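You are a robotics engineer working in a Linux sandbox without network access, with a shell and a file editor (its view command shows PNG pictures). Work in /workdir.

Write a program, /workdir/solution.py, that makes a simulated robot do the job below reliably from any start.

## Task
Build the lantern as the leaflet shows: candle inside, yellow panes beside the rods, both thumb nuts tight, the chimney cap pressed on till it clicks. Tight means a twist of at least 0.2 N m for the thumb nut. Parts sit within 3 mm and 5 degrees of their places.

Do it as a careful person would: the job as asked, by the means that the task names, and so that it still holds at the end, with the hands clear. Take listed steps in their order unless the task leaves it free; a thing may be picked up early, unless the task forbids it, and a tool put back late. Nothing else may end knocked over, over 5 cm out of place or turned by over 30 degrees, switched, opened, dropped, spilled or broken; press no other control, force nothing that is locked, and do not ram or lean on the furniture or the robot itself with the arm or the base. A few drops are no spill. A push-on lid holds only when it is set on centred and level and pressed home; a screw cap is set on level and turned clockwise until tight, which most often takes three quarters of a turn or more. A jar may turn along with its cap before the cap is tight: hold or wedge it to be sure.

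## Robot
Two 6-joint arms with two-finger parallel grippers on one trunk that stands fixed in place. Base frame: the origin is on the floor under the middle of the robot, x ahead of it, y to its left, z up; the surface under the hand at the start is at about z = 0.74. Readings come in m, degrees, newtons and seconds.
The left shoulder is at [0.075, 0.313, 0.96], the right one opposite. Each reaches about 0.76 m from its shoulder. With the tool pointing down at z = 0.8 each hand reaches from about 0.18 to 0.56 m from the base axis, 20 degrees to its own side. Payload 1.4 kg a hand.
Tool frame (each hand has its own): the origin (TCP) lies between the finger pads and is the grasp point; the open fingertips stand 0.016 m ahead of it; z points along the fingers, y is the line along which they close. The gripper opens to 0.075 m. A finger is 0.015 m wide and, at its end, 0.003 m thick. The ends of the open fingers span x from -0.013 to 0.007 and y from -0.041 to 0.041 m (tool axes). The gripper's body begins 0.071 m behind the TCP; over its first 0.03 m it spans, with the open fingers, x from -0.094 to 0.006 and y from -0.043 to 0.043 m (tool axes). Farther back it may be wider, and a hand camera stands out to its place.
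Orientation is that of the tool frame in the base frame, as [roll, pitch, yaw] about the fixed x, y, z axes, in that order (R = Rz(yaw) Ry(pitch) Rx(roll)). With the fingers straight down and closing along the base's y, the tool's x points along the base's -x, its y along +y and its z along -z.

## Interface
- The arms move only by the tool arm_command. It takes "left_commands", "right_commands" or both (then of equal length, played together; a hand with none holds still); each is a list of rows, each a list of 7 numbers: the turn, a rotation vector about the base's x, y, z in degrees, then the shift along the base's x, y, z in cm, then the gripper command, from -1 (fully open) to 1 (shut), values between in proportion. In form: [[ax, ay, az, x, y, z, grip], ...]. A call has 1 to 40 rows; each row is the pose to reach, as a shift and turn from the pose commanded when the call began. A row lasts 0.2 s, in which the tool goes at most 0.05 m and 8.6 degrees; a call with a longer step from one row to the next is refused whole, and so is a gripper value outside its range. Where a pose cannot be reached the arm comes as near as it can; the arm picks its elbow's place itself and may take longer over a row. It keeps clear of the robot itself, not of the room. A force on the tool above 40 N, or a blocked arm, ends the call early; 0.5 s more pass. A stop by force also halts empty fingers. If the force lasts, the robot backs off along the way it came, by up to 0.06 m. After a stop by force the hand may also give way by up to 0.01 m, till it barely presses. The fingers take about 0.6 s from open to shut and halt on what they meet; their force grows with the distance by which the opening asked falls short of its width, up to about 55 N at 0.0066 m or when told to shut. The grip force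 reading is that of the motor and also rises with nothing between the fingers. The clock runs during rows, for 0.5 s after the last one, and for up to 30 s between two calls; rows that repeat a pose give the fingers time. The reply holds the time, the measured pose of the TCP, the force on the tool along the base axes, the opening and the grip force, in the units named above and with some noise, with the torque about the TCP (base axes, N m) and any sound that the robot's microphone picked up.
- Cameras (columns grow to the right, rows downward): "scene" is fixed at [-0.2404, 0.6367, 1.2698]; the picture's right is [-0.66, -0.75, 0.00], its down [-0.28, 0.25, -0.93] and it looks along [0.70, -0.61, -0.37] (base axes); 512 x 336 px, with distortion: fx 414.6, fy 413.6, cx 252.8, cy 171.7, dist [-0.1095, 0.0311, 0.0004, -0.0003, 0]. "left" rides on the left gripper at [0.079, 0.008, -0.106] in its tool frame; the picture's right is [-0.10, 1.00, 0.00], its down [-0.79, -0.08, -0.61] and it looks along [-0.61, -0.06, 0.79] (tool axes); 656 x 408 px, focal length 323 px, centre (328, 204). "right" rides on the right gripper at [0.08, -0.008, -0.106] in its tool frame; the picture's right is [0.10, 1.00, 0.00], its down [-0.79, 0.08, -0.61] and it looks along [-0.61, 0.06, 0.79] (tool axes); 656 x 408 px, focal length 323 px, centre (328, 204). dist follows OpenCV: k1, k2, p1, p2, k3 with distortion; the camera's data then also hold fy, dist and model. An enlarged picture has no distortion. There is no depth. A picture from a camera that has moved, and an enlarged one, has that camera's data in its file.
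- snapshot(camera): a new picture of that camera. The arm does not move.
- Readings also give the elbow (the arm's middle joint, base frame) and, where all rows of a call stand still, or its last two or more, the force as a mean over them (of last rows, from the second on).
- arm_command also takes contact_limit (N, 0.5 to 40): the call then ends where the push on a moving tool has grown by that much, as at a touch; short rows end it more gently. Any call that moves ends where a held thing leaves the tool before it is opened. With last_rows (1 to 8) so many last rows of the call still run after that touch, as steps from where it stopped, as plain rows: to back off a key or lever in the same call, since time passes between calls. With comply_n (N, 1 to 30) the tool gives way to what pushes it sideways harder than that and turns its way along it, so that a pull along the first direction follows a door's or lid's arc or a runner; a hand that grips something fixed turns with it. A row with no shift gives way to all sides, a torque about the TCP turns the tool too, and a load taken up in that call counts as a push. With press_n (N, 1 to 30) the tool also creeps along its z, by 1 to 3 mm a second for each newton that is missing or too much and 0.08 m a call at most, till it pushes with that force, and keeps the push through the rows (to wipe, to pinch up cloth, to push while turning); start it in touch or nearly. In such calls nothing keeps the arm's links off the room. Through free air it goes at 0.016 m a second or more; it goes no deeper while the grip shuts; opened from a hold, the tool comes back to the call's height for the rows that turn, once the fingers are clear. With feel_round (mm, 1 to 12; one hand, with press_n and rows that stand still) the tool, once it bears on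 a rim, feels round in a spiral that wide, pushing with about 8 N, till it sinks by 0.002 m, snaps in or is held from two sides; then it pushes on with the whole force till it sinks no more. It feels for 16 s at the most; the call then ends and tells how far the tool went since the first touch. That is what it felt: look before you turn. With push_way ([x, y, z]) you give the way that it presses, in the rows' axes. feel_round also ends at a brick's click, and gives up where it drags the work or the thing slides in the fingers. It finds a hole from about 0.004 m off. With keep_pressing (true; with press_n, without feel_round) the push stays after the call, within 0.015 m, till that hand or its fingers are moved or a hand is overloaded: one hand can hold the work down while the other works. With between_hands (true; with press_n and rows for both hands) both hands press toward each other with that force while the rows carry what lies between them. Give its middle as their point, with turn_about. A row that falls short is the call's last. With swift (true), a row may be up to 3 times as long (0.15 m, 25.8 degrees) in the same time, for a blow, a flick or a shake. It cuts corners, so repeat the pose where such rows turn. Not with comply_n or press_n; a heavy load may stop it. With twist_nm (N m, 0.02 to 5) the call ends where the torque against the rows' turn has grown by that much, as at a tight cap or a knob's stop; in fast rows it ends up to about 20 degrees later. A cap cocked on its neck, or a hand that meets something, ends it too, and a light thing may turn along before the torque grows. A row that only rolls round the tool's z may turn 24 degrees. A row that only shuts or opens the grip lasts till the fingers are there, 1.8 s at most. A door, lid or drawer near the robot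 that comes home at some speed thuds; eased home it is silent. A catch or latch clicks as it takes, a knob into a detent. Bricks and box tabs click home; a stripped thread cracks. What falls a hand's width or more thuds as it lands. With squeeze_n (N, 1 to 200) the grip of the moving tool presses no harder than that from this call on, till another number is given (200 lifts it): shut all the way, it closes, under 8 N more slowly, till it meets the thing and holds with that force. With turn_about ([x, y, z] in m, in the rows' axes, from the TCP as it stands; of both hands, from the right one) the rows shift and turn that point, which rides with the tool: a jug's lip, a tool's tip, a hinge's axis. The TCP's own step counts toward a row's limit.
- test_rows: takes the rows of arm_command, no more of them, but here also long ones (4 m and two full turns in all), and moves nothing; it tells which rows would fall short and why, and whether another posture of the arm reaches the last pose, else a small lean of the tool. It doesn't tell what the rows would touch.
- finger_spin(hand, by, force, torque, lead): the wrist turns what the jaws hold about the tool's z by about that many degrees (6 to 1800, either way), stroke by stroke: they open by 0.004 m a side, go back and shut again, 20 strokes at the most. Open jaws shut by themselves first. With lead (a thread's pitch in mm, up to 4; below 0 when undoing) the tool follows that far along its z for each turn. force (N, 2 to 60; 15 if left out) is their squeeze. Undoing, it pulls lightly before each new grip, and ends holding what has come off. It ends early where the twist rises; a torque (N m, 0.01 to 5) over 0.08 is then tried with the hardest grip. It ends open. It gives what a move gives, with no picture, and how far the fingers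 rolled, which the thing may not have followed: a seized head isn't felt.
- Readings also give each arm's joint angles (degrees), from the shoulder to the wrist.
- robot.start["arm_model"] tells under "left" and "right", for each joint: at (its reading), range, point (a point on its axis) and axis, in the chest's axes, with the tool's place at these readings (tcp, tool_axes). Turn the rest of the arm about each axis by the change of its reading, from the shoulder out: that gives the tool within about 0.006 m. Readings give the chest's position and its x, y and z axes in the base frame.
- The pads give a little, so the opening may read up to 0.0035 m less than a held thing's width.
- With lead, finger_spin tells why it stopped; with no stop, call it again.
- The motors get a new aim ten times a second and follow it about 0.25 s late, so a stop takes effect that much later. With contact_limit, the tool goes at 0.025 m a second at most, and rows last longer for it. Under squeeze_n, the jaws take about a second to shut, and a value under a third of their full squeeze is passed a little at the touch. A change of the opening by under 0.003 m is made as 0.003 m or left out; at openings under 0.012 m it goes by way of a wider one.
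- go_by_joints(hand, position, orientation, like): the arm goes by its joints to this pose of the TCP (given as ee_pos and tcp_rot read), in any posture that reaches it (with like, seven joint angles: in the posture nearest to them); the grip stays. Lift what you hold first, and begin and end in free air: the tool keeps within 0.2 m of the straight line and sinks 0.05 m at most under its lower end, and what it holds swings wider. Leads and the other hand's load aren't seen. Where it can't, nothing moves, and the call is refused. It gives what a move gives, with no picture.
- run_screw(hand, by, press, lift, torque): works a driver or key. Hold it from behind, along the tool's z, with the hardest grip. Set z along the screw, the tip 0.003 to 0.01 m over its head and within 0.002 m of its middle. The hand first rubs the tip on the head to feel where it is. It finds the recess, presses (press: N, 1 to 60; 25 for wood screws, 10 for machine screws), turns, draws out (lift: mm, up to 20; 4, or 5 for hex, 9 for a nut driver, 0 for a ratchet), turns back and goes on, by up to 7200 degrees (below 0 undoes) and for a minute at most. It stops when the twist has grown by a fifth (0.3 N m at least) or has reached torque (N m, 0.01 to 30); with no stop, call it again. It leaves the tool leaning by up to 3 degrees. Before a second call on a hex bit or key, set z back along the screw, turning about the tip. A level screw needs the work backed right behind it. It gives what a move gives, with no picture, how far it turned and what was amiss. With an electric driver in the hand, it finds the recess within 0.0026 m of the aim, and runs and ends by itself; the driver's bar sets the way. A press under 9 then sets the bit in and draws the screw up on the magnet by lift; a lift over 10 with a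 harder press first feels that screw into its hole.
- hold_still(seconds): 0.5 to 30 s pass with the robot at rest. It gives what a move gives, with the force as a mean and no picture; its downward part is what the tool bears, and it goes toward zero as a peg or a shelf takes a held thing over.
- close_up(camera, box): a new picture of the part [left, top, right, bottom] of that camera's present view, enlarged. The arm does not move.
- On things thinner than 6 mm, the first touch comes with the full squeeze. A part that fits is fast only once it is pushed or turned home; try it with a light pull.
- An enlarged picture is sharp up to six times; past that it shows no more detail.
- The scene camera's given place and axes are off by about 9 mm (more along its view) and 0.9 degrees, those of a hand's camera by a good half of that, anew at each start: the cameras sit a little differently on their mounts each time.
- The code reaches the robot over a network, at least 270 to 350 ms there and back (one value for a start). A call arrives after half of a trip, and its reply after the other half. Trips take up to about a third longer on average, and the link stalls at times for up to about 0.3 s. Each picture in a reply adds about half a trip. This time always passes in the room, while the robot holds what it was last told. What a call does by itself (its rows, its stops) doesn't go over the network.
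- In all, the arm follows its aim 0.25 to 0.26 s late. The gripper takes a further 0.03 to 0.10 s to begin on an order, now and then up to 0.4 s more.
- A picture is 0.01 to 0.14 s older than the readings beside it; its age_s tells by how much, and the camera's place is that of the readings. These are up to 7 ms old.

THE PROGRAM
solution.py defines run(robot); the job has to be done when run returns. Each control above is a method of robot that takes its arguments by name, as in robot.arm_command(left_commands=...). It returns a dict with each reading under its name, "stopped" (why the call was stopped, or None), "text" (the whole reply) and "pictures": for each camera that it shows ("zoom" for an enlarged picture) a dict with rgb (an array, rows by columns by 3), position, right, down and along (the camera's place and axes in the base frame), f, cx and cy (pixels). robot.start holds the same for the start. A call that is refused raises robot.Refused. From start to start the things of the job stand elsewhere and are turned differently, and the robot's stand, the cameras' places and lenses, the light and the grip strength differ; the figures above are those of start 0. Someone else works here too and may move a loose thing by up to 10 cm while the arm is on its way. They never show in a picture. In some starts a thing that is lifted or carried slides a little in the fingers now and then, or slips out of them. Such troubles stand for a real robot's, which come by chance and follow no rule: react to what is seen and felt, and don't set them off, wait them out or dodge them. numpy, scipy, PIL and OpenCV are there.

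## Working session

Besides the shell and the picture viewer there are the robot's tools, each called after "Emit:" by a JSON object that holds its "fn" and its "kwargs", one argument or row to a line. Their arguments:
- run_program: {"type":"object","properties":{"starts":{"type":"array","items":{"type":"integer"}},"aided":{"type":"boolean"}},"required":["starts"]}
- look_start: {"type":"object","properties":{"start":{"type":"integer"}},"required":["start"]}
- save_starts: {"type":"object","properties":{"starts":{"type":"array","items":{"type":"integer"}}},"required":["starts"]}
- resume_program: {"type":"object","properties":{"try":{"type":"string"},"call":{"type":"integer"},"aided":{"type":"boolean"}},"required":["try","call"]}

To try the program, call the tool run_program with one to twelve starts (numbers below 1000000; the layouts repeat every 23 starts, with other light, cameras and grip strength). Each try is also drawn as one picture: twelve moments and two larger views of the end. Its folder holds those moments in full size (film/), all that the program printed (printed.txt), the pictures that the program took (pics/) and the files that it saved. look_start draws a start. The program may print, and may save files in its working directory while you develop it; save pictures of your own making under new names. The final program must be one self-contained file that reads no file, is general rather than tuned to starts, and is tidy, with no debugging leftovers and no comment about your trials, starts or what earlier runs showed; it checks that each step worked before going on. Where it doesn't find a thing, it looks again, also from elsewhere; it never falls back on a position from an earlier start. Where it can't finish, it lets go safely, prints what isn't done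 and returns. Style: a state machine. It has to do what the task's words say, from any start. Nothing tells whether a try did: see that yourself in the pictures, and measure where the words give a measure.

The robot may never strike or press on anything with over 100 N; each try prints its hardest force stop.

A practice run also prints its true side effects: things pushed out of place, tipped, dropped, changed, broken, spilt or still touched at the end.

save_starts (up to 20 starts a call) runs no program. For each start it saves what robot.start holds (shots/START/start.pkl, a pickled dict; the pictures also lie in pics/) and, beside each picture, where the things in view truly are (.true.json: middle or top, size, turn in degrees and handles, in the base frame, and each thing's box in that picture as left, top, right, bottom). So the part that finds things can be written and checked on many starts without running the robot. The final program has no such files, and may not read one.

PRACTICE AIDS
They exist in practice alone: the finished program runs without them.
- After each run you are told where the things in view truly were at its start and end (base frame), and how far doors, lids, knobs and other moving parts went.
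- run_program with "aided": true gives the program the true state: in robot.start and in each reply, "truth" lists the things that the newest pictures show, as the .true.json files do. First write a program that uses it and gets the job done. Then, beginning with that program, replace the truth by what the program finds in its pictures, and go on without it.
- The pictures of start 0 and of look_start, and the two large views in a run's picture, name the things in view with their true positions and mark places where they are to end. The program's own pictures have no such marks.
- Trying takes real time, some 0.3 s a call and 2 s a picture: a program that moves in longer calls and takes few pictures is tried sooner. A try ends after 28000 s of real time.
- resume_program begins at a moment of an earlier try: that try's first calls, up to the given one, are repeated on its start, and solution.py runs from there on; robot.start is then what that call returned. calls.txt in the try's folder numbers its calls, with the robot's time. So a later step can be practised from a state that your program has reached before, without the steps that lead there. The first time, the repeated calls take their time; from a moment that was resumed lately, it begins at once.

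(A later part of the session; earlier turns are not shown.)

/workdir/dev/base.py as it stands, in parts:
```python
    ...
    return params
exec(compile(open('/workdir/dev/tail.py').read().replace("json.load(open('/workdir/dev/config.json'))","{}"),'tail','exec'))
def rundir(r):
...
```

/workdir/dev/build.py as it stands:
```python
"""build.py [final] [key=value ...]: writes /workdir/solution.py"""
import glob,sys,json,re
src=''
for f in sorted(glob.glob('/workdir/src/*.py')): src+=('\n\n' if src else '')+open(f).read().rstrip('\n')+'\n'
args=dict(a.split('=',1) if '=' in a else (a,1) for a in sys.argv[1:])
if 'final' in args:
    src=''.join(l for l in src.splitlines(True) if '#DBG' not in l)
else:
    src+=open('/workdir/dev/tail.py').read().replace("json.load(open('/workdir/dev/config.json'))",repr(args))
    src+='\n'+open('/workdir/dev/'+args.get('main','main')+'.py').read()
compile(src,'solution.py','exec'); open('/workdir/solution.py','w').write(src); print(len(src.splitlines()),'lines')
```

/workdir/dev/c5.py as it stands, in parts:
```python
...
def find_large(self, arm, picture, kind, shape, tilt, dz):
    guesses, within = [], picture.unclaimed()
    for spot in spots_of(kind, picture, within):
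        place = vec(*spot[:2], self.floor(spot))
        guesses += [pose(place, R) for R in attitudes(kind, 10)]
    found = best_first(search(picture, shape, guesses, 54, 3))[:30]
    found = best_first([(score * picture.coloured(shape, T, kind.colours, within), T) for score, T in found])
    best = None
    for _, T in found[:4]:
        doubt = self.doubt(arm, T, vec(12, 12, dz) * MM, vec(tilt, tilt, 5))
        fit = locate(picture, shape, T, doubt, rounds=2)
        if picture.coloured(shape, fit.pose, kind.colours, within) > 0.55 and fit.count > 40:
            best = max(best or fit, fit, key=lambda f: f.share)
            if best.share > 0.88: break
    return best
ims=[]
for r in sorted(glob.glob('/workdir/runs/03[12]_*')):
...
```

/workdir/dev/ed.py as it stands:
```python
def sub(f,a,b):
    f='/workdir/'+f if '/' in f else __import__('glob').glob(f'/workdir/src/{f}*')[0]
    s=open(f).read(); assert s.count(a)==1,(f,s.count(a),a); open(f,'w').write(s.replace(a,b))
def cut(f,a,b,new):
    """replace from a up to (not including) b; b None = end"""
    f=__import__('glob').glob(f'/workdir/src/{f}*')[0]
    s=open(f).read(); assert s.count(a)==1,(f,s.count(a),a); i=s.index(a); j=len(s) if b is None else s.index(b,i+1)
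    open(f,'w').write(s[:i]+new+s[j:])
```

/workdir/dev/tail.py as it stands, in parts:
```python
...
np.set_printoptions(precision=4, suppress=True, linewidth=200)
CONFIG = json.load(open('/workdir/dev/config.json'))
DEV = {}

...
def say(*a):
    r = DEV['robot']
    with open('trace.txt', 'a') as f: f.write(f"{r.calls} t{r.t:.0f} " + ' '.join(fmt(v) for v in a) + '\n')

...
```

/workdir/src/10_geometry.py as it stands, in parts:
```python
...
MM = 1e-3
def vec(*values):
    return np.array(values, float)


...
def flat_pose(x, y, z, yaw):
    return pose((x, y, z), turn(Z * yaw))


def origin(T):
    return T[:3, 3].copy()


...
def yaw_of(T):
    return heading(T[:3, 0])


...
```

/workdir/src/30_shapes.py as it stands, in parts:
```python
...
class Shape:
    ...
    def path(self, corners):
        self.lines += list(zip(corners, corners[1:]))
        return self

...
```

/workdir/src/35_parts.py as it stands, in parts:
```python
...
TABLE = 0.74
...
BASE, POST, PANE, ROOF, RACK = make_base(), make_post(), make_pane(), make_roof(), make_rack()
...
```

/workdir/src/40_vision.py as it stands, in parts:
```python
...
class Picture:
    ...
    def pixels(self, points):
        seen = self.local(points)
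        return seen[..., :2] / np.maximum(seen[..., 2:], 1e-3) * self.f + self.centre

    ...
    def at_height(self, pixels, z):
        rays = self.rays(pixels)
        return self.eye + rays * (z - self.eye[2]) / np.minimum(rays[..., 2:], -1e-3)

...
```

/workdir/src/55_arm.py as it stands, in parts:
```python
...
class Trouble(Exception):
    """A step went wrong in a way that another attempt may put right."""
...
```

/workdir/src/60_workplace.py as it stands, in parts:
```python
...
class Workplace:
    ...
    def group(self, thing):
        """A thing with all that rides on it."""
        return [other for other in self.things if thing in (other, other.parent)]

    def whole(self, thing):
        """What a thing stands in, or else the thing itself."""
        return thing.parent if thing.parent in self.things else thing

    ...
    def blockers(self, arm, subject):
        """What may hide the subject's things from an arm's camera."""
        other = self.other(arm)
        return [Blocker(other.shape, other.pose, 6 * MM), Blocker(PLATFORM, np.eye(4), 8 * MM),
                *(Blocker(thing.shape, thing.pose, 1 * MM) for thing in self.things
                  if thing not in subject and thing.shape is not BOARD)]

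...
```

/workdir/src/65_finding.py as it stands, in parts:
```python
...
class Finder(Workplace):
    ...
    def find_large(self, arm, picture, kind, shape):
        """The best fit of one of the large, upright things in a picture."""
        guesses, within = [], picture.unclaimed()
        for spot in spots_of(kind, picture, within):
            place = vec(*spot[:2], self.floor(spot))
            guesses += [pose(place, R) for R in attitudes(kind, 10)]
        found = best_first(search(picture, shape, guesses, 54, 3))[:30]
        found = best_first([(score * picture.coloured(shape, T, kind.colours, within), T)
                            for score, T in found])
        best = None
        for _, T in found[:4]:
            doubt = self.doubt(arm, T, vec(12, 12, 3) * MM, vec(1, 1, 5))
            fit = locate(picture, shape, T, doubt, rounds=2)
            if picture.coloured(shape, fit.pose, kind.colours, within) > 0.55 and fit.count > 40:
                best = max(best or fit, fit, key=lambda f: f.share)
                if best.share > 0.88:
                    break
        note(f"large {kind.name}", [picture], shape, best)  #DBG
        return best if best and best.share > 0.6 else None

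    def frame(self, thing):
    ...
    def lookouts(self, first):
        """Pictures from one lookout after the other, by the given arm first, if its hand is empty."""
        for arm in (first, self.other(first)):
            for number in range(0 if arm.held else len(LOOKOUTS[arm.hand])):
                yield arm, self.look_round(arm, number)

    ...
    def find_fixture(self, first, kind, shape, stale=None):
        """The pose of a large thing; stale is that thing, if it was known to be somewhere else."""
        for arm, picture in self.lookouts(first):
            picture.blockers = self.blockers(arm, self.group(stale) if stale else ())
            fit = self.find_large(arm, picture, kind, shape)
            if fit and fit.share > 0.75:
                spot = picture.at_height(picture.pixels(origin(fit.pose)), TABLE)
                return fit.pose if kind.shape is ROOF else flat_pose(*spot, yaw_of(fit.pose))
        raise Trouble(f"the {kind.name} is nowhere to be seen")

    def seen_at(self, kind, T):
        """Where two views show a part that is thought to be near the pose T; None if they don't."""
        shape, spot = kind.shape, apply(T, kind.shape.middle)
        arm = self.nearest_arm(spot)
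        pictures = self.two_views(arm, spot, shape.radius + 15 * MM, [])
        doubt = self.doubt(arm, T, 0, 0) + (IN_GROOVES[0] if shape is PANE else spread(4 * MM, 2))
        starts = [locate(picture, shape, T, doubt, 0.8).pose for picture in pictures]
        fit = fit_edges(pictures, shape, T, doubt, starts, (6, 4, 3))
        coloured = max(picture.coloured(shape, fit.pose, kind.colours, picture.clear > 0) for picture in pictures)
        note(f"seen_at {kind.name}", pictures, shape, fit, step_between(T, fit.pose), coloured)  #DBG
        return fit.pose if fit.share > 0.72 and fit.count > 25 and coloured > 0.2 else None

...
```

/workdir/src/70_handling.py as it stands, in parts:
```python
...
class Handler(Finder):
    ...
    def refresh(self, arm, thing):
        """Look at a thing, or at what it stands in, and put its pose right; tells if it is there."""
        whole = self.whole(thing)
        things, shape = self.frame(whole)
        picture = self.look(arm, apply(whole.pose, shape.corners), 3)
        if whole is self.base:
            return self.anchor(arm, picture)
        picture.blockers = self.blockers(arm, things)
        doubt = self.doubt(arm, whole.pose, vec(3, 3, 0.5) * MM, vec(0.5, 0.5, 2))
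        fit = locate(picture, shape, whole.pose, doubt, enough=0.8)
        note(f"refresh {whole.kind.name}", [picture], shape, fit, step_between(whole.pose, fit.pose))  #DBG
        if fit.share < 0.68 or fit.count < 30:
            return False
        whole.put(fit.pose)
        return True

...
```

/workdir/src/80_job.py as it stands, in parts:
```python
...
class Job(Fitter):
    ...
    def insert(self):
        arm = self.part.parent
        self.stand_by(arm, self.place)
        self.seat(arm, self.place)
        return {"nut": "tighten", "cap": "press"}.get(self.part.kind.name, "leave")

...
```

View /workdir/tmp/a.png

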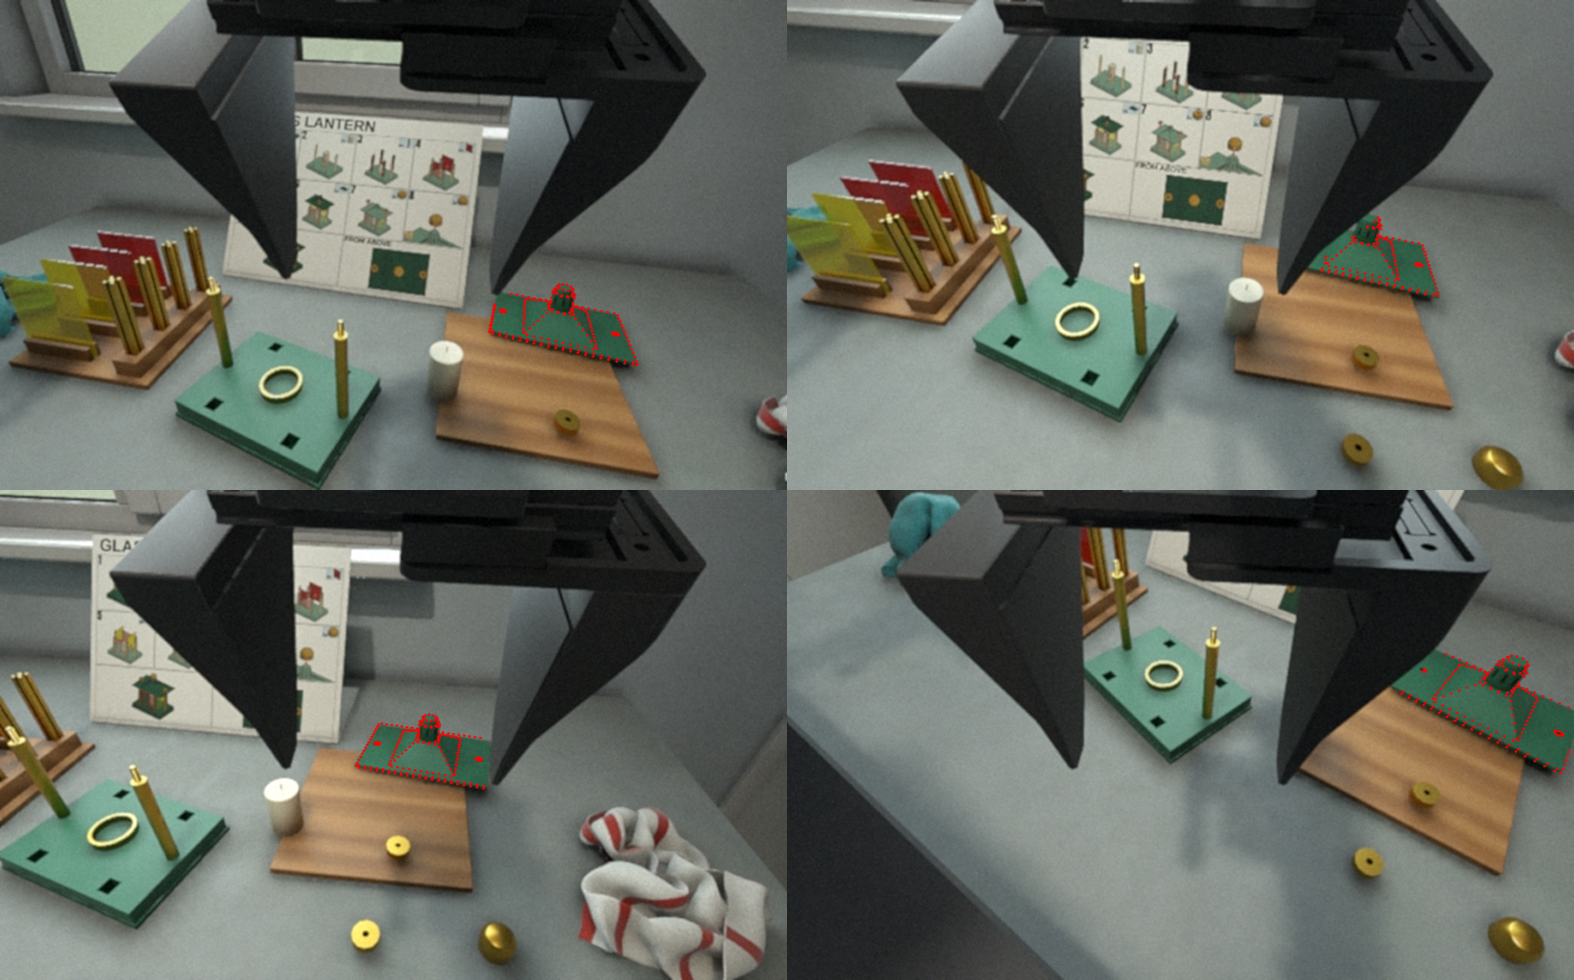

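```bash
cd /workdir && cat > /tmp/e.py <<'E'
import sys; sys.path.insert(0,'/workdir/dev')
from ed import *
sub('65','''            doubt = self.doubt(arm, T, vec(12, 12, 3) * MM, vec(1, 1, 5))
''','''            tilt = 4 if shape is ROOF else 1
            doubt = self.doubt(arm, T, vec(12, 12, 3 * tilt) * MM, vec(tilt, tilt, 5))
''')
sub('65','''        return best if best and best.share > 0.6 else None
''','''        return best
''')
cut('65','''        for arm, picture in self.lookouts(first):
            picture.blockers = self.blockers(arm, self.group(stale)''','    def seen_at','''        best, share = None, 0.66
        for arm, picture in self.lookouts(first):
            picture.blockers = self.blockers(arm, self.group(stale) if stale else ())
            fit = self.find_large(arm, picture, kind, shape)
            if fit and fit.share > share:
                spot = picture.at_height(picture.pixels(origin(fit.pose)), TABLE)
                best, share = fit.pose if shape is ROOF else flat_pose(*spot, yaw_of(fit.pose)), fit.share
            if share > 0.75:
                break
        if best is None:
            raise Trouble(f"the {kind.name} is nowhere to be seen")
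        return best

''')
sub('70','''        doubt = self.doubt(arm, whole.pose, vec(3, 3, 0.5) * MM, vec(0.5, 0.5, 2))
''','''        tilt = 0.5 if whole.shape is RACK else 2
        doubt = self.doubt(arm, whole.pose, vec(3, 3, tilt) * MM, vec(tilt, tilt, 2))
''')
sub('dev/tail.py','''f"{r.calls} t{r.t:.0f} "''','''f"{r.calls} t{r.t:.0f}" + (f"/{time.time() - DEV['t0']:.0f}/{time.process_time():.0f} " if a[0] == '=====' else ' ')''')
sub('dev/tail.py','''DEV = {}''','''DEV = {'t0': time.time()}''')
E
python3 /tmp/e.py; grep -h 'refresh' runs/02[3-9]*/trace.txt runs/030*/trace.txt | grep -v rack | cut -c1-170; ls -l --time-style=full-iso runs/030_start12/ck | awk '{print $7,$9}' | sort | awk 'NR%4==0' | cut -c1-8,19-
```

```text
53 t125 refresh candle share 0.84 n 200 [[ 364.3 -105.   740.1] yaw -0.0 lean 0.7] [ 0.2  -0.49 -0.47 -0.15  0.17 -0.  ]
93 t224 refresh candle share 0.08 n 196 [[ 307.5 -271.   740.7] yaw -44.7 lean 0.1] [7.5  5.85 0.66 0.11 0.07 0.3 ]
81 t195 refresh candle share 0.83 n 207 [[ 405.9 -225.2  740. ] yaw 33.8 lean 0.4] [-1.43  0.95 -0.14  0.07 -0.61 -0.09]
77 t177 refresh candle share 0.83 n 200 [[ 373.9 -104.   740.3] yaw 1.4 lean 0.8] [-2.51 -0.93 -1.35 -0.22  0.49 -0.03]
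78 t185 refresh candle share 0.90 n 205 [[ 419.3 -224.1  741.5] yaw 32.6 lean 0.9] [-1.27  3.17 -0.11 -0.26 -1.86 -0.12]
318 t714 refresh roof share 0.88 n 582 [[ 654.3 -322.7  751. ] yaw -3.3 lean 0.2] [-4.57 -0.07 -1.48  0.2   0.34  0.1 ]
341 t783 refresh nut share 0.93 n 141 [[ 491.7 -285.3  750.1] yaw -0.0 lean 0.4] [-1.55  0.83 -0.62 -0.06 -0.15  0.01]
379 t1047 refresh nut share 0.93 n 145 [[300.8  57.  878.4] yaw 105.8 lean 0.3] [-1.15  0.22 -0.   -0.07 -0.11 -0.01]
79 t187 refresh roof share 0.93 n 561 [[ 604.5 -242.5  751.7] yaw 85.1 lean 0.2] [-2.81  4.17 -0.89  0.29  0.08 -0.03]
74 t180 refresh roof share 0.90 n 572 [[ 651.8 -323.7  749.4] yaw -3.4 lean 0.2] [-6.3  -0.7  -2.57 -0.01  0.49  0.09]
69 t169 refresh roof share 0.93 n 591 [[ 607.6 -243.1  751.9] yaw 85.0 lean 0.2] [-4.68  2.35 -1.22  0.31  0.13 -0.34]
93 t220 refresh nut share 0.93 n 137 [[ 394.1 -194.2  741.2] yaw -0.0 lean 0.1] [-1.86 -0.47 -1.27 -0.12  0.12 -0.01]
73 t182 refresh roof share 0.89 n 566 [[ 653.7 -324.4  749.8] yaw -3.6 lean 0.1] [-4.48 -1.31 -2.17  0.14  0.5  -0.11]
72 t168 refresh roof share 0.92 n 569 [[ 607.4 -243.   751.4] yaw 85.0 lean 0.3] [-3.7   1.5  -0.44  0.03  0.07 -0.2 ]
85 t202 refresh roof share 0.93 n 567 [[ 582.  -177.4  751.7] yaw 91.4 lean 0.2] [-2.43 -0.36 -1.23 -0.05 -0.02 -0.19]
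109 t251 refresh nut share 0.92 n 137 [[ 394.4 -194.2  741. ] yaw 0.0 lean 0.1] [-0.06 -0.08 -1.16 -0.04  0.08  0.02]
74 t177 refresh roof share 0.90 n 559 [[ 653.  -324.4  749.1] yaw -3.5 lean 0.1] [-5.9  -1.38 -2.57  0.12  0.54 -0.12]
98 t231 refresh nut share 0.89 n 143 [[ 491.6 -286.   749.9] yaw -0.0 lean 0.3] [-1.95 -0.07 -0.8   0.02 -0.06 -0.03]
201 t499 refresh nut share 0.92 n 145 [[ 508.4 -241.5  749.3] yaw 0.0 lean 0.2] [-0.94  0.57 -0.2   0.14  0.08  0.01]
304 t778 refresh cap share 0.93 n 131 [[ 502.2 -413.5  741.7] yaw 0.1 lean 0.6] [-0.06  1.12 -0.15  0.13 -0.07  0.03]
72 t174 refresh roof share 0.90 n 564 [[ 638.3 -312.   748.8] yaw 23.3 lean 0.2] [-7.11 -0.09  0.07 -0.07  0.52 -0.24]
96 t239 refresh nut share 0.91 n 146 [[ 498.1 -256.   749.2] yaw 0.0 lean 0.2] [-1.26  0.85 -0.39  0.06 -0.02  0.02]
68 t167 refresh roof share 0.88 n 514 [[ 633.3 -334.9  750.4] yaw 107.6 lean 0.2] [-0.96  7.13  0.62  0.37 -0.24  0.1 ]
91 t221 refresh nut share 0.89 n 142 [[ 449.9 -285.2  743.4] yaw -179.4 lean 19.7] [ 1.57  0.45 -0.46  0.08 -0.06 -0.01]
228 t522 refresh nut share 0.92 n 139 [[ 491.5 -340.   751.4] yaw 0.0 lean 0.0] [-1.16  0.63 -1.01  0.02  0.07  0.03]
350 t800 refresh cap share 0.86 n 128 [[ 472.7 -406.2  754.4] yaw -0.4 lean 0.5] [-0.39  1.49 -0.55  0.1   0.05  0.04]
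389 t893 refresh cap share 0.93 n 129 [[282.8 -23.5 925.7] yaw 88.8 lean 0.3] [-0.22  0.06  0.57  0.05 -0.06  0.01]
402 t925 refresh cap share 0.92 n 129 [[282.2 -23.2 925.8] yaw 88.8 lean 0.4] [-0.14  0.57  0.46  0.07 -0.05  0.01]
415 t956 refresh cap share 0.94 n 129 [[282.2 -23.3 925.6] yaw 88.8 lean 0.4] [ 0.1   1.3   0.46  0.07 -0.05  0.03]
428 t987 refresh cap share 0.93 n 127 [[282.9 -23.5 926.5] yaw 88.8 lean 2.5] [ 0.39  0.16  0.25 -0.05 -0.03  0.  ]
66 t164 refresh candle share 0.87 n 193 [[ 408.1 -107.3  739.8] yaw 0.1 lean 0.6] [-1.59  0.15  0.12  0.03  0.18 -0.02]
86 t207 refresh roof share 0.94 n 556 [[ 640.6 -310.7  749.2] yaw 23.1 lean 0.1] [-4.98  2.28  0.15  0.11  0.48 -0.21]
110 t263 refresh cap share 0.33 n 136 [[ 469.6 -320.5  752. ] yaw -178.6 lean 25.2] [-9.96  0.3   1.15 -0.14  0.34 -0.01]
118 t283 refresh cap share 0.97 n 137 [[ 420.8 -234.9  740.1] yaw -0.0 lean 0.3] [-0.3   0.99  0.39 -0.07 -0.1   0.01]
40 t123 refresh candle share 0.80 n 214 [[592.3 -90.3 759.7] yaw -3.1 lean 90.1] [-1.25 -0.19 -1.46  0.83  0.83 -0.53]
77 t237 refresh candle share 0.95 n 217 [[ 296.9 -269.7  759. ] yaw 179.8 lean 90.0] [ 1.72  2.96  1.06  0.26 -0.12  0.08]
110 t341 refresh candle share 0.96 n 218 [[ 297.8 -265.1  759. ] yaw -151.8 lean 90.0] [ 0.25  0.9  -0.35 -0.09  0.13  0.06]
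121 t383 refresh candle share 0.97 n 219 [[ 300.9 -272.6  758.8] yaw -25.0 lean 90.0] [ 0.19 -0.86 -2.83  0.66  0.03 -0.07]
132 t425 refresh candle share 0.98 n 219 [[ 299.  -273.   758.8] yaw -117.3 lean 90.1] [ 0.24 -0.19 -3.01 -0.12  0.06  0.03]
143 t467 refresh candle share 0.98 n 219 [[ 300.4 -272.   758.8] yaw -113.4 lean 90.1] [ 0.21 -1.06 -2.45 -0.06  0.05  0.02]
154 t510 refresh candle share 0.98 n 219 [[ 300.3 -272.6  758.9] yaw -69.6 lean 90.1] [ 0.09 -1.21 -2.34 -0.06  0.06 -0.02]
165 t552 refresh candle share 0.98 n 219 [[ 300.5 -272.3  758.9] yaw -100.5 lean 90.1] [ 0.12 -0.88 -2.76 -0.26  0.06  0.01]
176 t593 refresh candle share 0.96 n 219 [[ 302.6 -272.7  759. ] yaw -26.1 lean 90.0] [ 0.03 -3.64 -2.58  0.22  0.05 -0.1 ]
187 t636 refresh candle share 0.98 n 219 [[ 301.2 -273.   758.9] yaw -50.7 lean 90.1] [ 0.09 -1.17 -2.8   0.47  0.05 -0.05]
198 t677 refresh candle share 0.98 n 219 [[ 299.1 -272.5  758.8] yaw -141.5 lean 90.0] [ 0.18  0.96 -2.21 -0.12  0.04  0.05]
209 t720 refresh candle share 0.97 n 219 [[ 309.1 -271.4  758.7] yaw -6.9 lean 90.0] [ 0.25 -9.48 -1.98 -0.35  0.04 -0.28]
220 t761 refresh candle share 0.97 n 219 [[ 301.1 -271.9  759.2] yaw -76.0 lean 90.1] [-0.24 -1.61 -2.02 -0.13  0.06 -0.02]
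231 t803 refresh candle share 0.97 n 219 [[ 300.6 -273.6  759. ] yaw -57.9 lean 90.1] [ 0.01 -1.04 -3.2   0.17  0.06 -0.04]
242 t845 refresh candle share 0.98 n 219 [[ 300.1 -272.9  759.1] yaw -64.7 lean 90.1] [-0.08 -1.04 -2.36  0.04  0.05 -0.02]
253 t887 refresh candle share 0.98 n 219 [[ 299.7 -273.9  758.9] yaw -53.9 lean 90.1] [ 0.1  -0.56 -3.85  0.54  0.07 -0.05]
49 t124 refresh candle share 0.84 n 181 [[ 472.3 -138.7  759.2] yaw -100.6 lean 90.1] [-0.66  0.44 -1.52  0.68  0.55  0.02]
85 t221 refresh candle share 0.90 n 213 [[ 297.9 -272.   758. ] yaw -74.8 lean 89.0] [ 1.01 -0.98  2.19  0.5  -0.95  0.26]
97 t256 refresh candle share 0.89 n 205 [[ 305.6 -263.4  740.5] yaw 75.0 lean 1.4] [ 3.12 -0.14  0.53 -1.11 -0.87 -0.05]
400 t1002 refresh yellow pane share 0.76 n 84 [[297.7 -77.7 763.8] yaw 14.0 lean 5.3] [-0.5   0.31 -0.28  0.   -0.02  0.13]
458 t1145 refresh roof share 0.97 n 508 [[ 600.9 -311.5  749.2] yaw 79.5 lean 0.2] [-1.27  0.23  1.19  0.09 -0.1  -0.11]
482 t1208 refresh nut share 0.93 n 142 [[ 479.6 -289.2  749.6] yaw -0.0 lean 0.1] [-1.07 -0.63 -0.62 -0.18  0.   -0.01]
601 t1492 refresh nut share 0.89 n 145 [[ 439.7 -244.1  752. ] yaw -1.1 lean 90.3] [ 0.83  1.33  0.8  -0.07 -0.06  0.02]
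612 t1521 refresh nut share 0.84 n 146 [[ 298.5 -272.9  739.6] yaw -123.2 lean 0.0] [ 2.1   1.26 -0.37 -0.    0.05 -0.04]
734 t1813 refresh cap share 0.99 n 132 [[ 443.3 -397.3  740. ] yaw 0.0 lean 0.3] [-1.59 -1.21 -0.19 -0.13  0.14 -0.05]
18:18:29 46.pkl
18:21:47 101.pkl
18:23:36 138.pkl
18:25:03 167.pkl
18:28:25 228.pkl
18:30:35 260.pkl
18:33:20 294.pkl
18:38:44 344.pkl
18:43:24 398.pkl
18:44:58 421.pkl
18:46:24 462.pkl
18:47:59 495.pkl
18:52:57 610.pkl
19:01:25 727.pkl
19:03:36 766.pkl
```

```bash
cd /workdir && sed -i 's/tilt = 0.5 if whole.shape is RACK else 2/tilt = 2 if whole.shape is ROOF else 0.5/' src/70_handling.py && python3 dev/build.py setbacks=5
```

```text
2421 lines
```

Emit:
{"fn": "run_program", "kwargs": {
  "starts": [120,130,136,122],
  "aided": true
}}

```text
start 120: the program ran to its end; ended at 1611 s after 645 calls; force stops 0; side effects: none; picture: runs/033_start120/film.png
truly, at the start (base frame, m): lantern base middle [0.505, 0.171, 0.813], turned -76.0 degrees; grooved post middle [0.561, 0.337, 0.812], turned -108.0 degrees; grooved post middle [0.517, 0.352, 0.812], turned -108.0 degrees; grooved post middle [0.473, 0.366, 0.812], turned -108.0 degrees; grooved post middle [0.43, 0.381, 0.812], turned -108.0 degrees; red glass pane middle [0.593, 0.439, 0.802], turned -108.0 degrees; red glass pane middle [0.549, 0.453, 0.802], turned -108.0 degrees; yellow glass pane middle [0.508, 0.467, 0.802], turned -108.0 degrees; yellow glass pane middle [0.465, 0.481, 0.802], turned -108.0 degrees; pillar candle middle [0.397, 0.013, 0.77], turned 74.0 degrees; lantern roof middle [0.595, -0.11, 0.781], turned -90.0 degrees; thumb nut middle [0.383, -0.076, 0.747], turned -153.0 degrees; thumb nut middle [0.485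, -0.137, 0.757], turned 90.0 degrees; chimney cap middle [0.466, -0.255, 0.752], turned 95.0 degrees; striped cloth middle [0.477, -0.415, 0.761], its own corners [[0.583, -0.401, 0.753], [0.55, -0.493, 0.741], [0.472, -0.466, 0.788], [0.414, -0.319, 0.741]], 25% lying open; teal t-shirt middle [0.503, 0.689, 0.772], its own corners (two of the hem, then the upper outer ends) [[0.424, 0.685, 0.741], [0.496, 0.693, 0.741], [0.552, 0.591, 0.741], [0.448, 0.766, 0.741]], the middle of its top edge [0.587, 0.666, 0.745], 20% lying open
truly, at the end (base frame, m): lantern base middle [0.289, -0.029, 0.813], turned -79.0 degrees; grooved post middle [0.23, 0.01, 0.808], turned -169.0 degrees; grooved post middle [0.328, 0.03, 0.808], turned -169.0 degrees; grooved post middle [0.249, -0.088, 0.808], turned -169.0 degrees; grooved post middle [0.347, -0.068, 0.808], turned -169.0 degrees; red glass pane middle [0.239, -0.039, 0.816], turned 101.0 degrees; red glass pane middle [0.338, -0.019, 0.816], turned 101.0 degrees; yellow glass pane middle [0.279, 0.02, 0.816], turned -169.0 degrees; yellow glass pane middle [0.298, -0.078, 0.816], turned -169.0 degrees; pillar candle middle [0.288, -0.028, 0.794], turned 2.0 degrees; lantern roof middle [0.289, -0.028, 0.901], turned -79.0 degrees; thumb nut middle [0.273, 0.049, 0.882], turned 149.0 degrees; thumb nut middle [0.304, -0.107, 0.882], turned 68.0 degrees; chimney cap middle [0.289, -0.028, 0.936], turned 81.0 degrees; striped cloth middle [0.477, -0.415, 0.761], its own corners [[0.583, -0.401, 0.753], [0.55, -0.493, 0.741], [0.472, -0.466, 0.788], [0.414, -0.319, 0.741]], 25% lying open; pane stand middle [0.519, 0.423, 0.757], turned -108.0 degrees

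start 130: the program ran to its end; ended at 1547 s after 643 calls; force stops 0; side effects: none; picture: runs/033_start130/film.png
truly, at the start (base frame, m): lantern base middle [0.464, -0.023, 0.813], turned -105.0 degrees; grooved post middle [0.611, 0.168, 0.812], turned -90.0 degrees; grooved post middle [0.565, 0.168, 0.812], turned -90.0 degrees; grooved post middle [0.519, 0.167, 0.812], turned -90.0 degrees; grooved post middle [0.473, 0.167, 0.812], turned -90.0 degrees; red glass pane middle [0.608, 0.274, 0.802], turned -90.0 degrees; red glass pane middle [0.562, 0.274, 0.802], turned -90.0 degrees; yellow glass pane middle [0.519, 0.273, 0.802], turned -90.0 degrees; yellow glass pane middle [0.473, 0.273, 0.802], turned -90.0 degrees; pillar candle middle [0.511, -0.202, 0.78], turned 81.0 degrees; lantern roof middle [0.681, -0.366, 0.78], turned 81.0 degrees; thumb nut middle [0.388, -0.315, 0.747], turned -56.0 degrees; thumb nut middle [0.485, -0.337, 0.757], turned 90.0 degrees; chimney cap middle [0.397, -0.438, 0.752], turned -64.0 degrees; teal t-shirt middle [0.503, 0.489, 0.772], its own corners (two of the hem, then the upper outer ends) [[0.424, 0.485, 0.741], [0.496, 0.493, 0.741], [0.552, 0.391, 0.741], [0.448, 0.566, 0.741]], the middle of its top edge [0.587, 0.466, 0.745], 20% lying open; square parts board middle [0.56, -0.31, 0.745], turned -90.0 degrees
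truly, at the end (base frame, m): lantern base middle [0.291, -0.02, 0.813], turned -104.0 degrees; grooved post middle [0.254, 0.04, 0.808], turned -104.0 degrees; grooved post middle [0.231, -0.057, 0.808], turned 166.0 degrees; grooved post middle [0.351, 0.017, 0.808], turned -104.0 degrees; grooved post middle [0.328, -0.081, 0.808], turned -104.0 degrees; red glass pane middle [0.243, -0.009, 0.816], turned -104.0 degrees; red glass pane middle [0.339, -0.033, 0.816], turned -104.0 degrees; yellow glass pane middle [0.303, 0.028, 0.816], turned 166.0 degrees; yellow glass pane middle [0.279, -0.069, 0.816], turned -14.0 degrees; pillar candle middle [0.292, -0.021, 0.794], turned 142.0 degrees; lantern roof middle [0.292, -0.019, 0.901], turned 76.0 degrees; thumb nut middle [0.272, -0.098, 0.882], turned 143.0 degrees; chimney cap middle [0.292, -0.019, 0.936], turned -67.0 degrees; pane stand middle [0.543, 0.232, 0.757], turned -89.0 degrees; teal t-shirt middle [0.503, 0.489, 0.772], its own corners (two of the hem, then the upper outer ends) [[0.424, 0.485, 0.741], [0.496, 0.493, 0.741], [0.552, 0.391, 0.741], [0.448, 0.566, 0.741]], the middle of its top edge [0.587, 0.466, 0.745], 20% lying open; square parts board middle [0.56, -0.31, 0.745], turned -90.0 degrees

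start 136: the program ran to its end; ended at 558 s after 230 calls; force stops 0; side effects: none; picture: runs/033_start136/film.png
truly, at the start (base frame, m): lantern base middle [0.507, -0.042, 0.813], turned -92.0 degrees; grooved post middle [0.593, 0.136, 0.812], turned -95.0 degrees; grooved post middle [0.547, 0.141, 0.812], turned -95.0 degrees; grooved post middle [0.501, 0.145, 0.812], turned -95.0 degrees; grooved post middle [0.456, 0.149, 0.812], turned -95.0 degrees; red glass pane middle [0.601, 0.242, 0.802], turned -95.0 degrees; red glass pane middle [0.555, 0.246, 0.802], turned -95.0 degrees; yellow glass pane middle [0.513, 0.25, 0.802], turned -95.0 degrees; yellow glass pane middle [0.467, 0.254, 0.802], turned -95.0 degrees; pillar candle middle [0.454, -0.162, 0.769], turned -14.0 degrees; lantern roof middle [0.64, -0.3, 0.781], turned 5.0 degrees; thumb nut middle [0.442, -0.278, 0.752], turned 0.0 degrees; thumb nut middle [0.485, -0.337, 0.757], turned 90.0 degrees; chimney cap middle [0.484, -0.436, 0.757], turned 40.0 degrees; teal t-shirt middle [0.503, 0.489, 0.772], its own corners (two of the hem, then the upper outer ends) [[0.424, 0.485, 0.741], [0.496, 0.493, 0.741], [0.552, 0.391, 0.741], [0.448, 0.566, 0.741]], the middle of its top edge [0.587, 0.466, 0.745], 20% lying open; pane stand middle [0.53, 0.208, 0.757], turned -95.0 degrees
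truly, at the end (base frame, m): lantern base middle [0.277, -0.026, 0.813], turned -94.0 degrees; grooved post middle [0.23, 0.027, 0.808], turned 176.0 degrees; grooved post middle [0.33, 0.02, 0.808], turned 176.0 degrees; grooved post middle [0.224, -0.073, 0.808], turned 176.0 degrees; grooved post middle [0.324, -0.08, 0.808], turned 176.0 degrees; red glass pane middle [0.524, 0.241, 0.802], turned -97.0 degrees; red glass pane middle [0.327, -0.029, 0.816], turned -94.0 degrees; yellow glass pane middle [0.431, 0.252, 0.802], turned -97.0 degrees; yellow glass pane middle [0.386, 0.257, 0.802], turned -97.0 degrees; pillar candle middle [0.277, -0.027, 0.794], turned 14.0 degrees; lantern roof middle [0.64, -0.3, 0.781], turned 5.0 degrees; thumb nut middle [0.442, -0.278, 0.752], turned 0.0 degrees; thumb nut middle [0.485, -0.337, 0.757], turned 90.0 degrees; chimney cap middle [0.484, -0.436, 0.757], turned 40.0 degrees; pane stand middle [0.451, 0.209, 0.757], turned -97.0 degrees; square parts board middle [0.56, -0.31, 0.745], turned -90.0 degrees

start 122: the program ran to its end; ended at 1650 s after 656 calls; force stops 0; side effects: none; picture: runs/033_start122/film.png
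truly, at the start (base frame, m): lantern base middle [0.485, 0.052, 0.813], turned -76.0 degrees; grooved post middle [0.617, 0.247, 0.812], turned -86.0 degrees; grooved post middle [0.571, 0.244, 0.812], turned -86.0 degrees; grooved post middle [0.525, 0.241, 0.812], turned -86.0 degrees; grooved post middle [0.479, 0.238, 0.812], turned -86.0 degrees; red glass pane middle [0.608, 0.353, 0.802], turned -86.0 degrees; red glass pane middle [0.562, 0.35, 0.802], turned -86.0 degrees; yellow glass pane middle [0.519, 0.347, 0.802], turned -86.0 degrees; yellow glass pane middle [0.474, 0.344, 0.802], turned -86.0 degrees; pillar candle middle [0.584, -0.063, 0.759], turned 3.0 degrees; lantern roof middle [0.638, -0.214, 0.781], turned 4.0 degrees; thumb nut middle [0.411, -0.189, 0.747], turned 102.0 degrees; thumb nut middle [0.48, -0.237, 0.757], turned 89.0 degrees; chimney cap middle [0.457, -0.327, 0.759], turned -173.0 degrees; square parts board middle [0.555, -0.212, 0.745], turned -91.0 degrees; teal t-shirt middle [0.503, 0.589, 0.772], its own corners (two of the hem, then the upper outer ends) [[0.424, 0.585, 0.741], [0.496, 0.593, 0.741], [0.552, 0.491, 0.741], [0.448, 0.666, 0.741]], the middle of its top edge [0.587, 0.567, 0.745], 20% lying open
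truly, at the end (base frame, m): lantern base middle [0.282, -0.018, 0.813], turned -75.0 degrees; grooved post middle [0.221, 0.017, 0.808], turned -165.0 degrees; grooved post middle [0.318, 0.043, 0.808], turned -166.0 degrees; grooved post middle [0.246, -0.079, 0.808], turned -165.0 degrees; grooved post middle [0.343, -0.054, 0.808], turned -165.0 degrees; red glass pane middle [0.234, -0.031, 0.816], turned 105.0 degrees; red glass pane middle [0.33, -0.006, 0.816], turned 104.0 degrees; yellow glass pane middle [0.269, 0.03, 0.816], turned -165.0 degrees; yellow glass pane middle [0.294, -0.067, 0.816], turned -165.0 degrees; pillar candle middle [0.281, -0.018, 0.794], turned 59.0 degrees; lantern roof middle [0.281, -0.018, 0.901], turned 105.0 degrees; thumb nut middle [0.262, 0.059, 0.882], turned -166.0 degrees; thumb nut middle [0.302, -0.096, 0.882], turned 97.0 degrees; chimney cap middle [0.281, -0.018, 0.936], turned 42.0 degrees; pane stand middle [0.545, 0.308, 0.757], turned -86.0 degrees; striped cloth middle [0.476, -0.515, 0.761], its own corners [[0.583, -0.501, 0.753], [0.55, -0.593, 0.741], [0.47, -0.568, 0.788], [0.414, -0.418, 0.741]], 25% lying open
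```

```bash
cd /workdir; ls runs | tail -8; grep -v 'anchor\|poised' runs/033_start136/trace.txt | cut -c1-220 | tail -70; cat runs/033_start136/printed.txt | tail
```

```text
032_start134
032_start135
032_start136
032_start137
033_start120
033_start122
033_start130
033_start136
161 t397/515/60 ===== insert 
165 t408 observe post share 0.97 n 582 [[339.2  22.3 779.7] yaw -93.1 lean 0.9] [-0.55 -0.8   0.25 -0.59 -0.37 -0.07] vs truth [-0.7  1.1 -0.3] tilt 1 
168 t419 lowered [0.2362 1.0887 5.7128] [0.04, 0.6, -0.41, 0.27, 0.15, -0.0]
170 t419 observe post share 0.96 n 467 [[337.2  23.1 752.1] yaw -93.5 lean 0.4] [ 0.55 -0.03  0.39  0.16  0.06 -0.04] vs truth [-0.1  1.7  0.1] tilt 1 
171 t422 pushed [0.5638 0.3451 0.3617] [0.02, -0.14, -1.25, 1.7, 0.12, 0.03]
171 t422/558/64 ===== leave 
176 t427 observe post share 0.95 n 615 [[337.2  23.  746. ] yaw -93.6 lean 0.1] [-0.17 -0.29  0.02 -0.04 -0.04 -0.12] vs truth [-0.3  1.   0. ] tilt 0 
176 t427/568/66 ===== choose 
176 t427/568/66 ===== draw_rack 
178 t437 refresh rack share 0.95 n 582 [[537.8 212.6 740.4] yaw -4.7 lean 0.3] [ 1.25 -0.22 -0.62  0.01 -0.46  0.12]
179 t442 at grasp [-0.57 -0.26 -1.46 -0.16 -0.04  0.01]
181 t445 shut 0.0317 [-1.09  0.83 -1.3  -0.07 -0.14 -0.09]
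182 t447 slide [[509.4 212.9 740.7] yaw -4.8 lean 0.1] 4.832 [ 1.86 -0.05  0.39 -0.15  0.36  0.69] [0.0317]
183 t449 slide [[482.2 212.9 740.3] yaw -4.8 lean 0.1] 4.59 [ 2.73  0.22 -0.06 -0.1   0.39  1.4 ] [0.0317]
184 t450 slide [[455.  212.9 740. ] yaw -4.8 lean 0.0] 4.468 [ 1.45  0.98 -0.57 -0.09  0.42  1.5 ] [0.0317]
188 t456 refresh rack share 0.97 n 535 [[457.4 213.2 739.8] yaw -6.2 lean 0.4] [ 3.85 -0.47 -0.19 -0.04 -0.35 -1.33]
188 t456/601/67 ===== choose 
188 t456/601/67 ===== fetch post
190 t462 refresh rack share 0.99 n 436 [[457.3 213.2 740.3] yaw -6.4 lean 0.2] [-0.14 -0.05  0.46 -0.01  0.51 -0.21]
191 t467 at grasp [-0.25  0.17 -0.72  0.15 -0.32 -0.12]
193 t470 shut 0.0133 [ 0.05 -0.1  -0.89 -0.    0.09 -0.03]
194 t471/616/68 ===== insert 
198 t487 observe post share 0.98 n 565 [[239.4  27.2 780.9] yaw -94.3 lean 0.5] [ 0.62  0.29  0.41 -0.   -0.3  -0.41] vs truth [-0.3  0.8 -0.1] tilt 1 
201 t498 lowered [0.0177 0.2616 6.6199] [-0.09, 0.2, 0.08, -0.2, 0.15, 0.02]
203 t498 observe post share 0.97 n 450 [[237.7  28.7 753.3] yaw -93.6 lean 0.4] [ 0.41 -0.15  0.63 -0.01 -0.56 -0.05] vs truth [-0.8  1.1  0.3] tilt 0 
204 t502 pushed [-0.1811  0.2159  0.6294] [0.23, -0.71, -0.53, 1.24, -0.34, -0.32]
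204 t502/667/77 ===== leave 
209 t507 observe post share 0.97 n 592 [[237.4  28.9 746.1] yaw -93.6 lean 0.0] [-0.07 -0.17  0.11 -0.01 -0.03 -0.2 ] vs truth [-0.1 -0.   0.1] tilt 0 
209 t507/677/78 ===== choose 
209 t507/677/79 ===== fetch red pane
211 t516 refresh rack share 0.93 n 384 [[458.6 212.4 740.1] yaw -6.2 lean 0.4] [ 1.36 -0.64 -0.19 -0.36 -0.14  0.14]
212 t521 at grasp [ 0.66  0.04 -0.01 -0.03  0.16  0.08]
214 t524 shut 0.0026 [ 0.65 -0.06 -0.01 -0.03  0.16  0.08]
215 t526/694/79 ===== insert 
219 t535 observe red pane share 0.91 n 281 [[334.7 -25.9 882.7] yaw 86.5 lean 0.2] [ 0.31 -0.08  1.67  0.06 -0.05  0.09] vs truth [-0.5  0.2  1.2] tilt 0 
222 t545 lowered [-0.008  -0.4414 95.912 ] [-0.03, -0.03, 0.07, -0.12, -0.02, 0.02]
224 t545 observe red pane share 0.94 n 263 [[334.6 -26.9 859.9] yaw 86.4 lean 1.0] [ 0.39  0.07  0.17 -0.26 -0.91 -0.09] vs truth [-0.2  0.4  1.4] tilt 0 
225 t552 pushed [0.6124 0.309  0.654 ] [-0.15, -0.01, -1.44, 1.77, 0.43, 0.1]
225 t552/736/83 ===== leave 
230 t557 observe red pane share 0.89 n 117 [[334.4 -27.1 763.1] yaw 86.5 lean 0.1] [-0.    0.04 -0.92 -0.01  0.06 -0.02] vs truth [-0.1  0.1 -0.4] tilt 0 
230 t557/746/84 ===== choose 
230 t557/746/84 ===== regrip red pane
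230 t557 TROUBLE regrip no way to take the red pane
230 t557/747/84 ===== recover 
230 t557/747/84 ===== find 
230 t557/747/84 ===== choose 
230 t557/747/84 ===== regrip red pane
230 t557 TROUBLE regrip no way to take the red pane
230 t557/747/84 ===== recover 
230 t557/747/84 ===== find 
230 t557/747/84 ===== choose 
230 t557/747/84 ===== regrip red pane
230 t557 TROUBLE regrip no way to take the red pane
230 t557/747/85 ===== recover 
230 t557/747/85 ===== find 
230 t557/747/85 ===== choose 
230 t557/748/85 ===== regrip red pane
230 t557 TROUBLE regrip no way to take the red pane
230 t557/748/85 ===== recover 
230 t557/748/85 ===== find 
230 t557/748/85 ===== choose 
230 t557/748/85 ===== regrip red pane
230 t557 TROUBLE regrip no way to take the red pane
230 t557/748/85 ===== recover 
230 t557/748/85 ===== find 
230 t557/748/85 ===== choose 
230 t557/748/86 ===== regrip red pane
230 t557 TROUBLE regrip no way to take the red pane
230 t557/748/86 ===== recover 
230 t557 END
regrip: no way to take the red pane
regrip: no way to take the red pane
regrip: no way to take the red pane
regrip: no way to take the red pane
regrip: no way to take the red pane
regrip: no way to take the red pane
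                                                                                                                                                                                                                                                                                                                                                                                                                                                                                                                                                                                                                                                                                                                                                                                                                                                                                                                                                                                                                                                                                                                                                                                                                                                                                                                                                                                                                                                                                                                                                                                                                                                                                                                                                                                                                                                                                                                                                                                                                                                                                                                                                                                                                                                                                                                                                                                                                                                                                                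                                                                                                    
```

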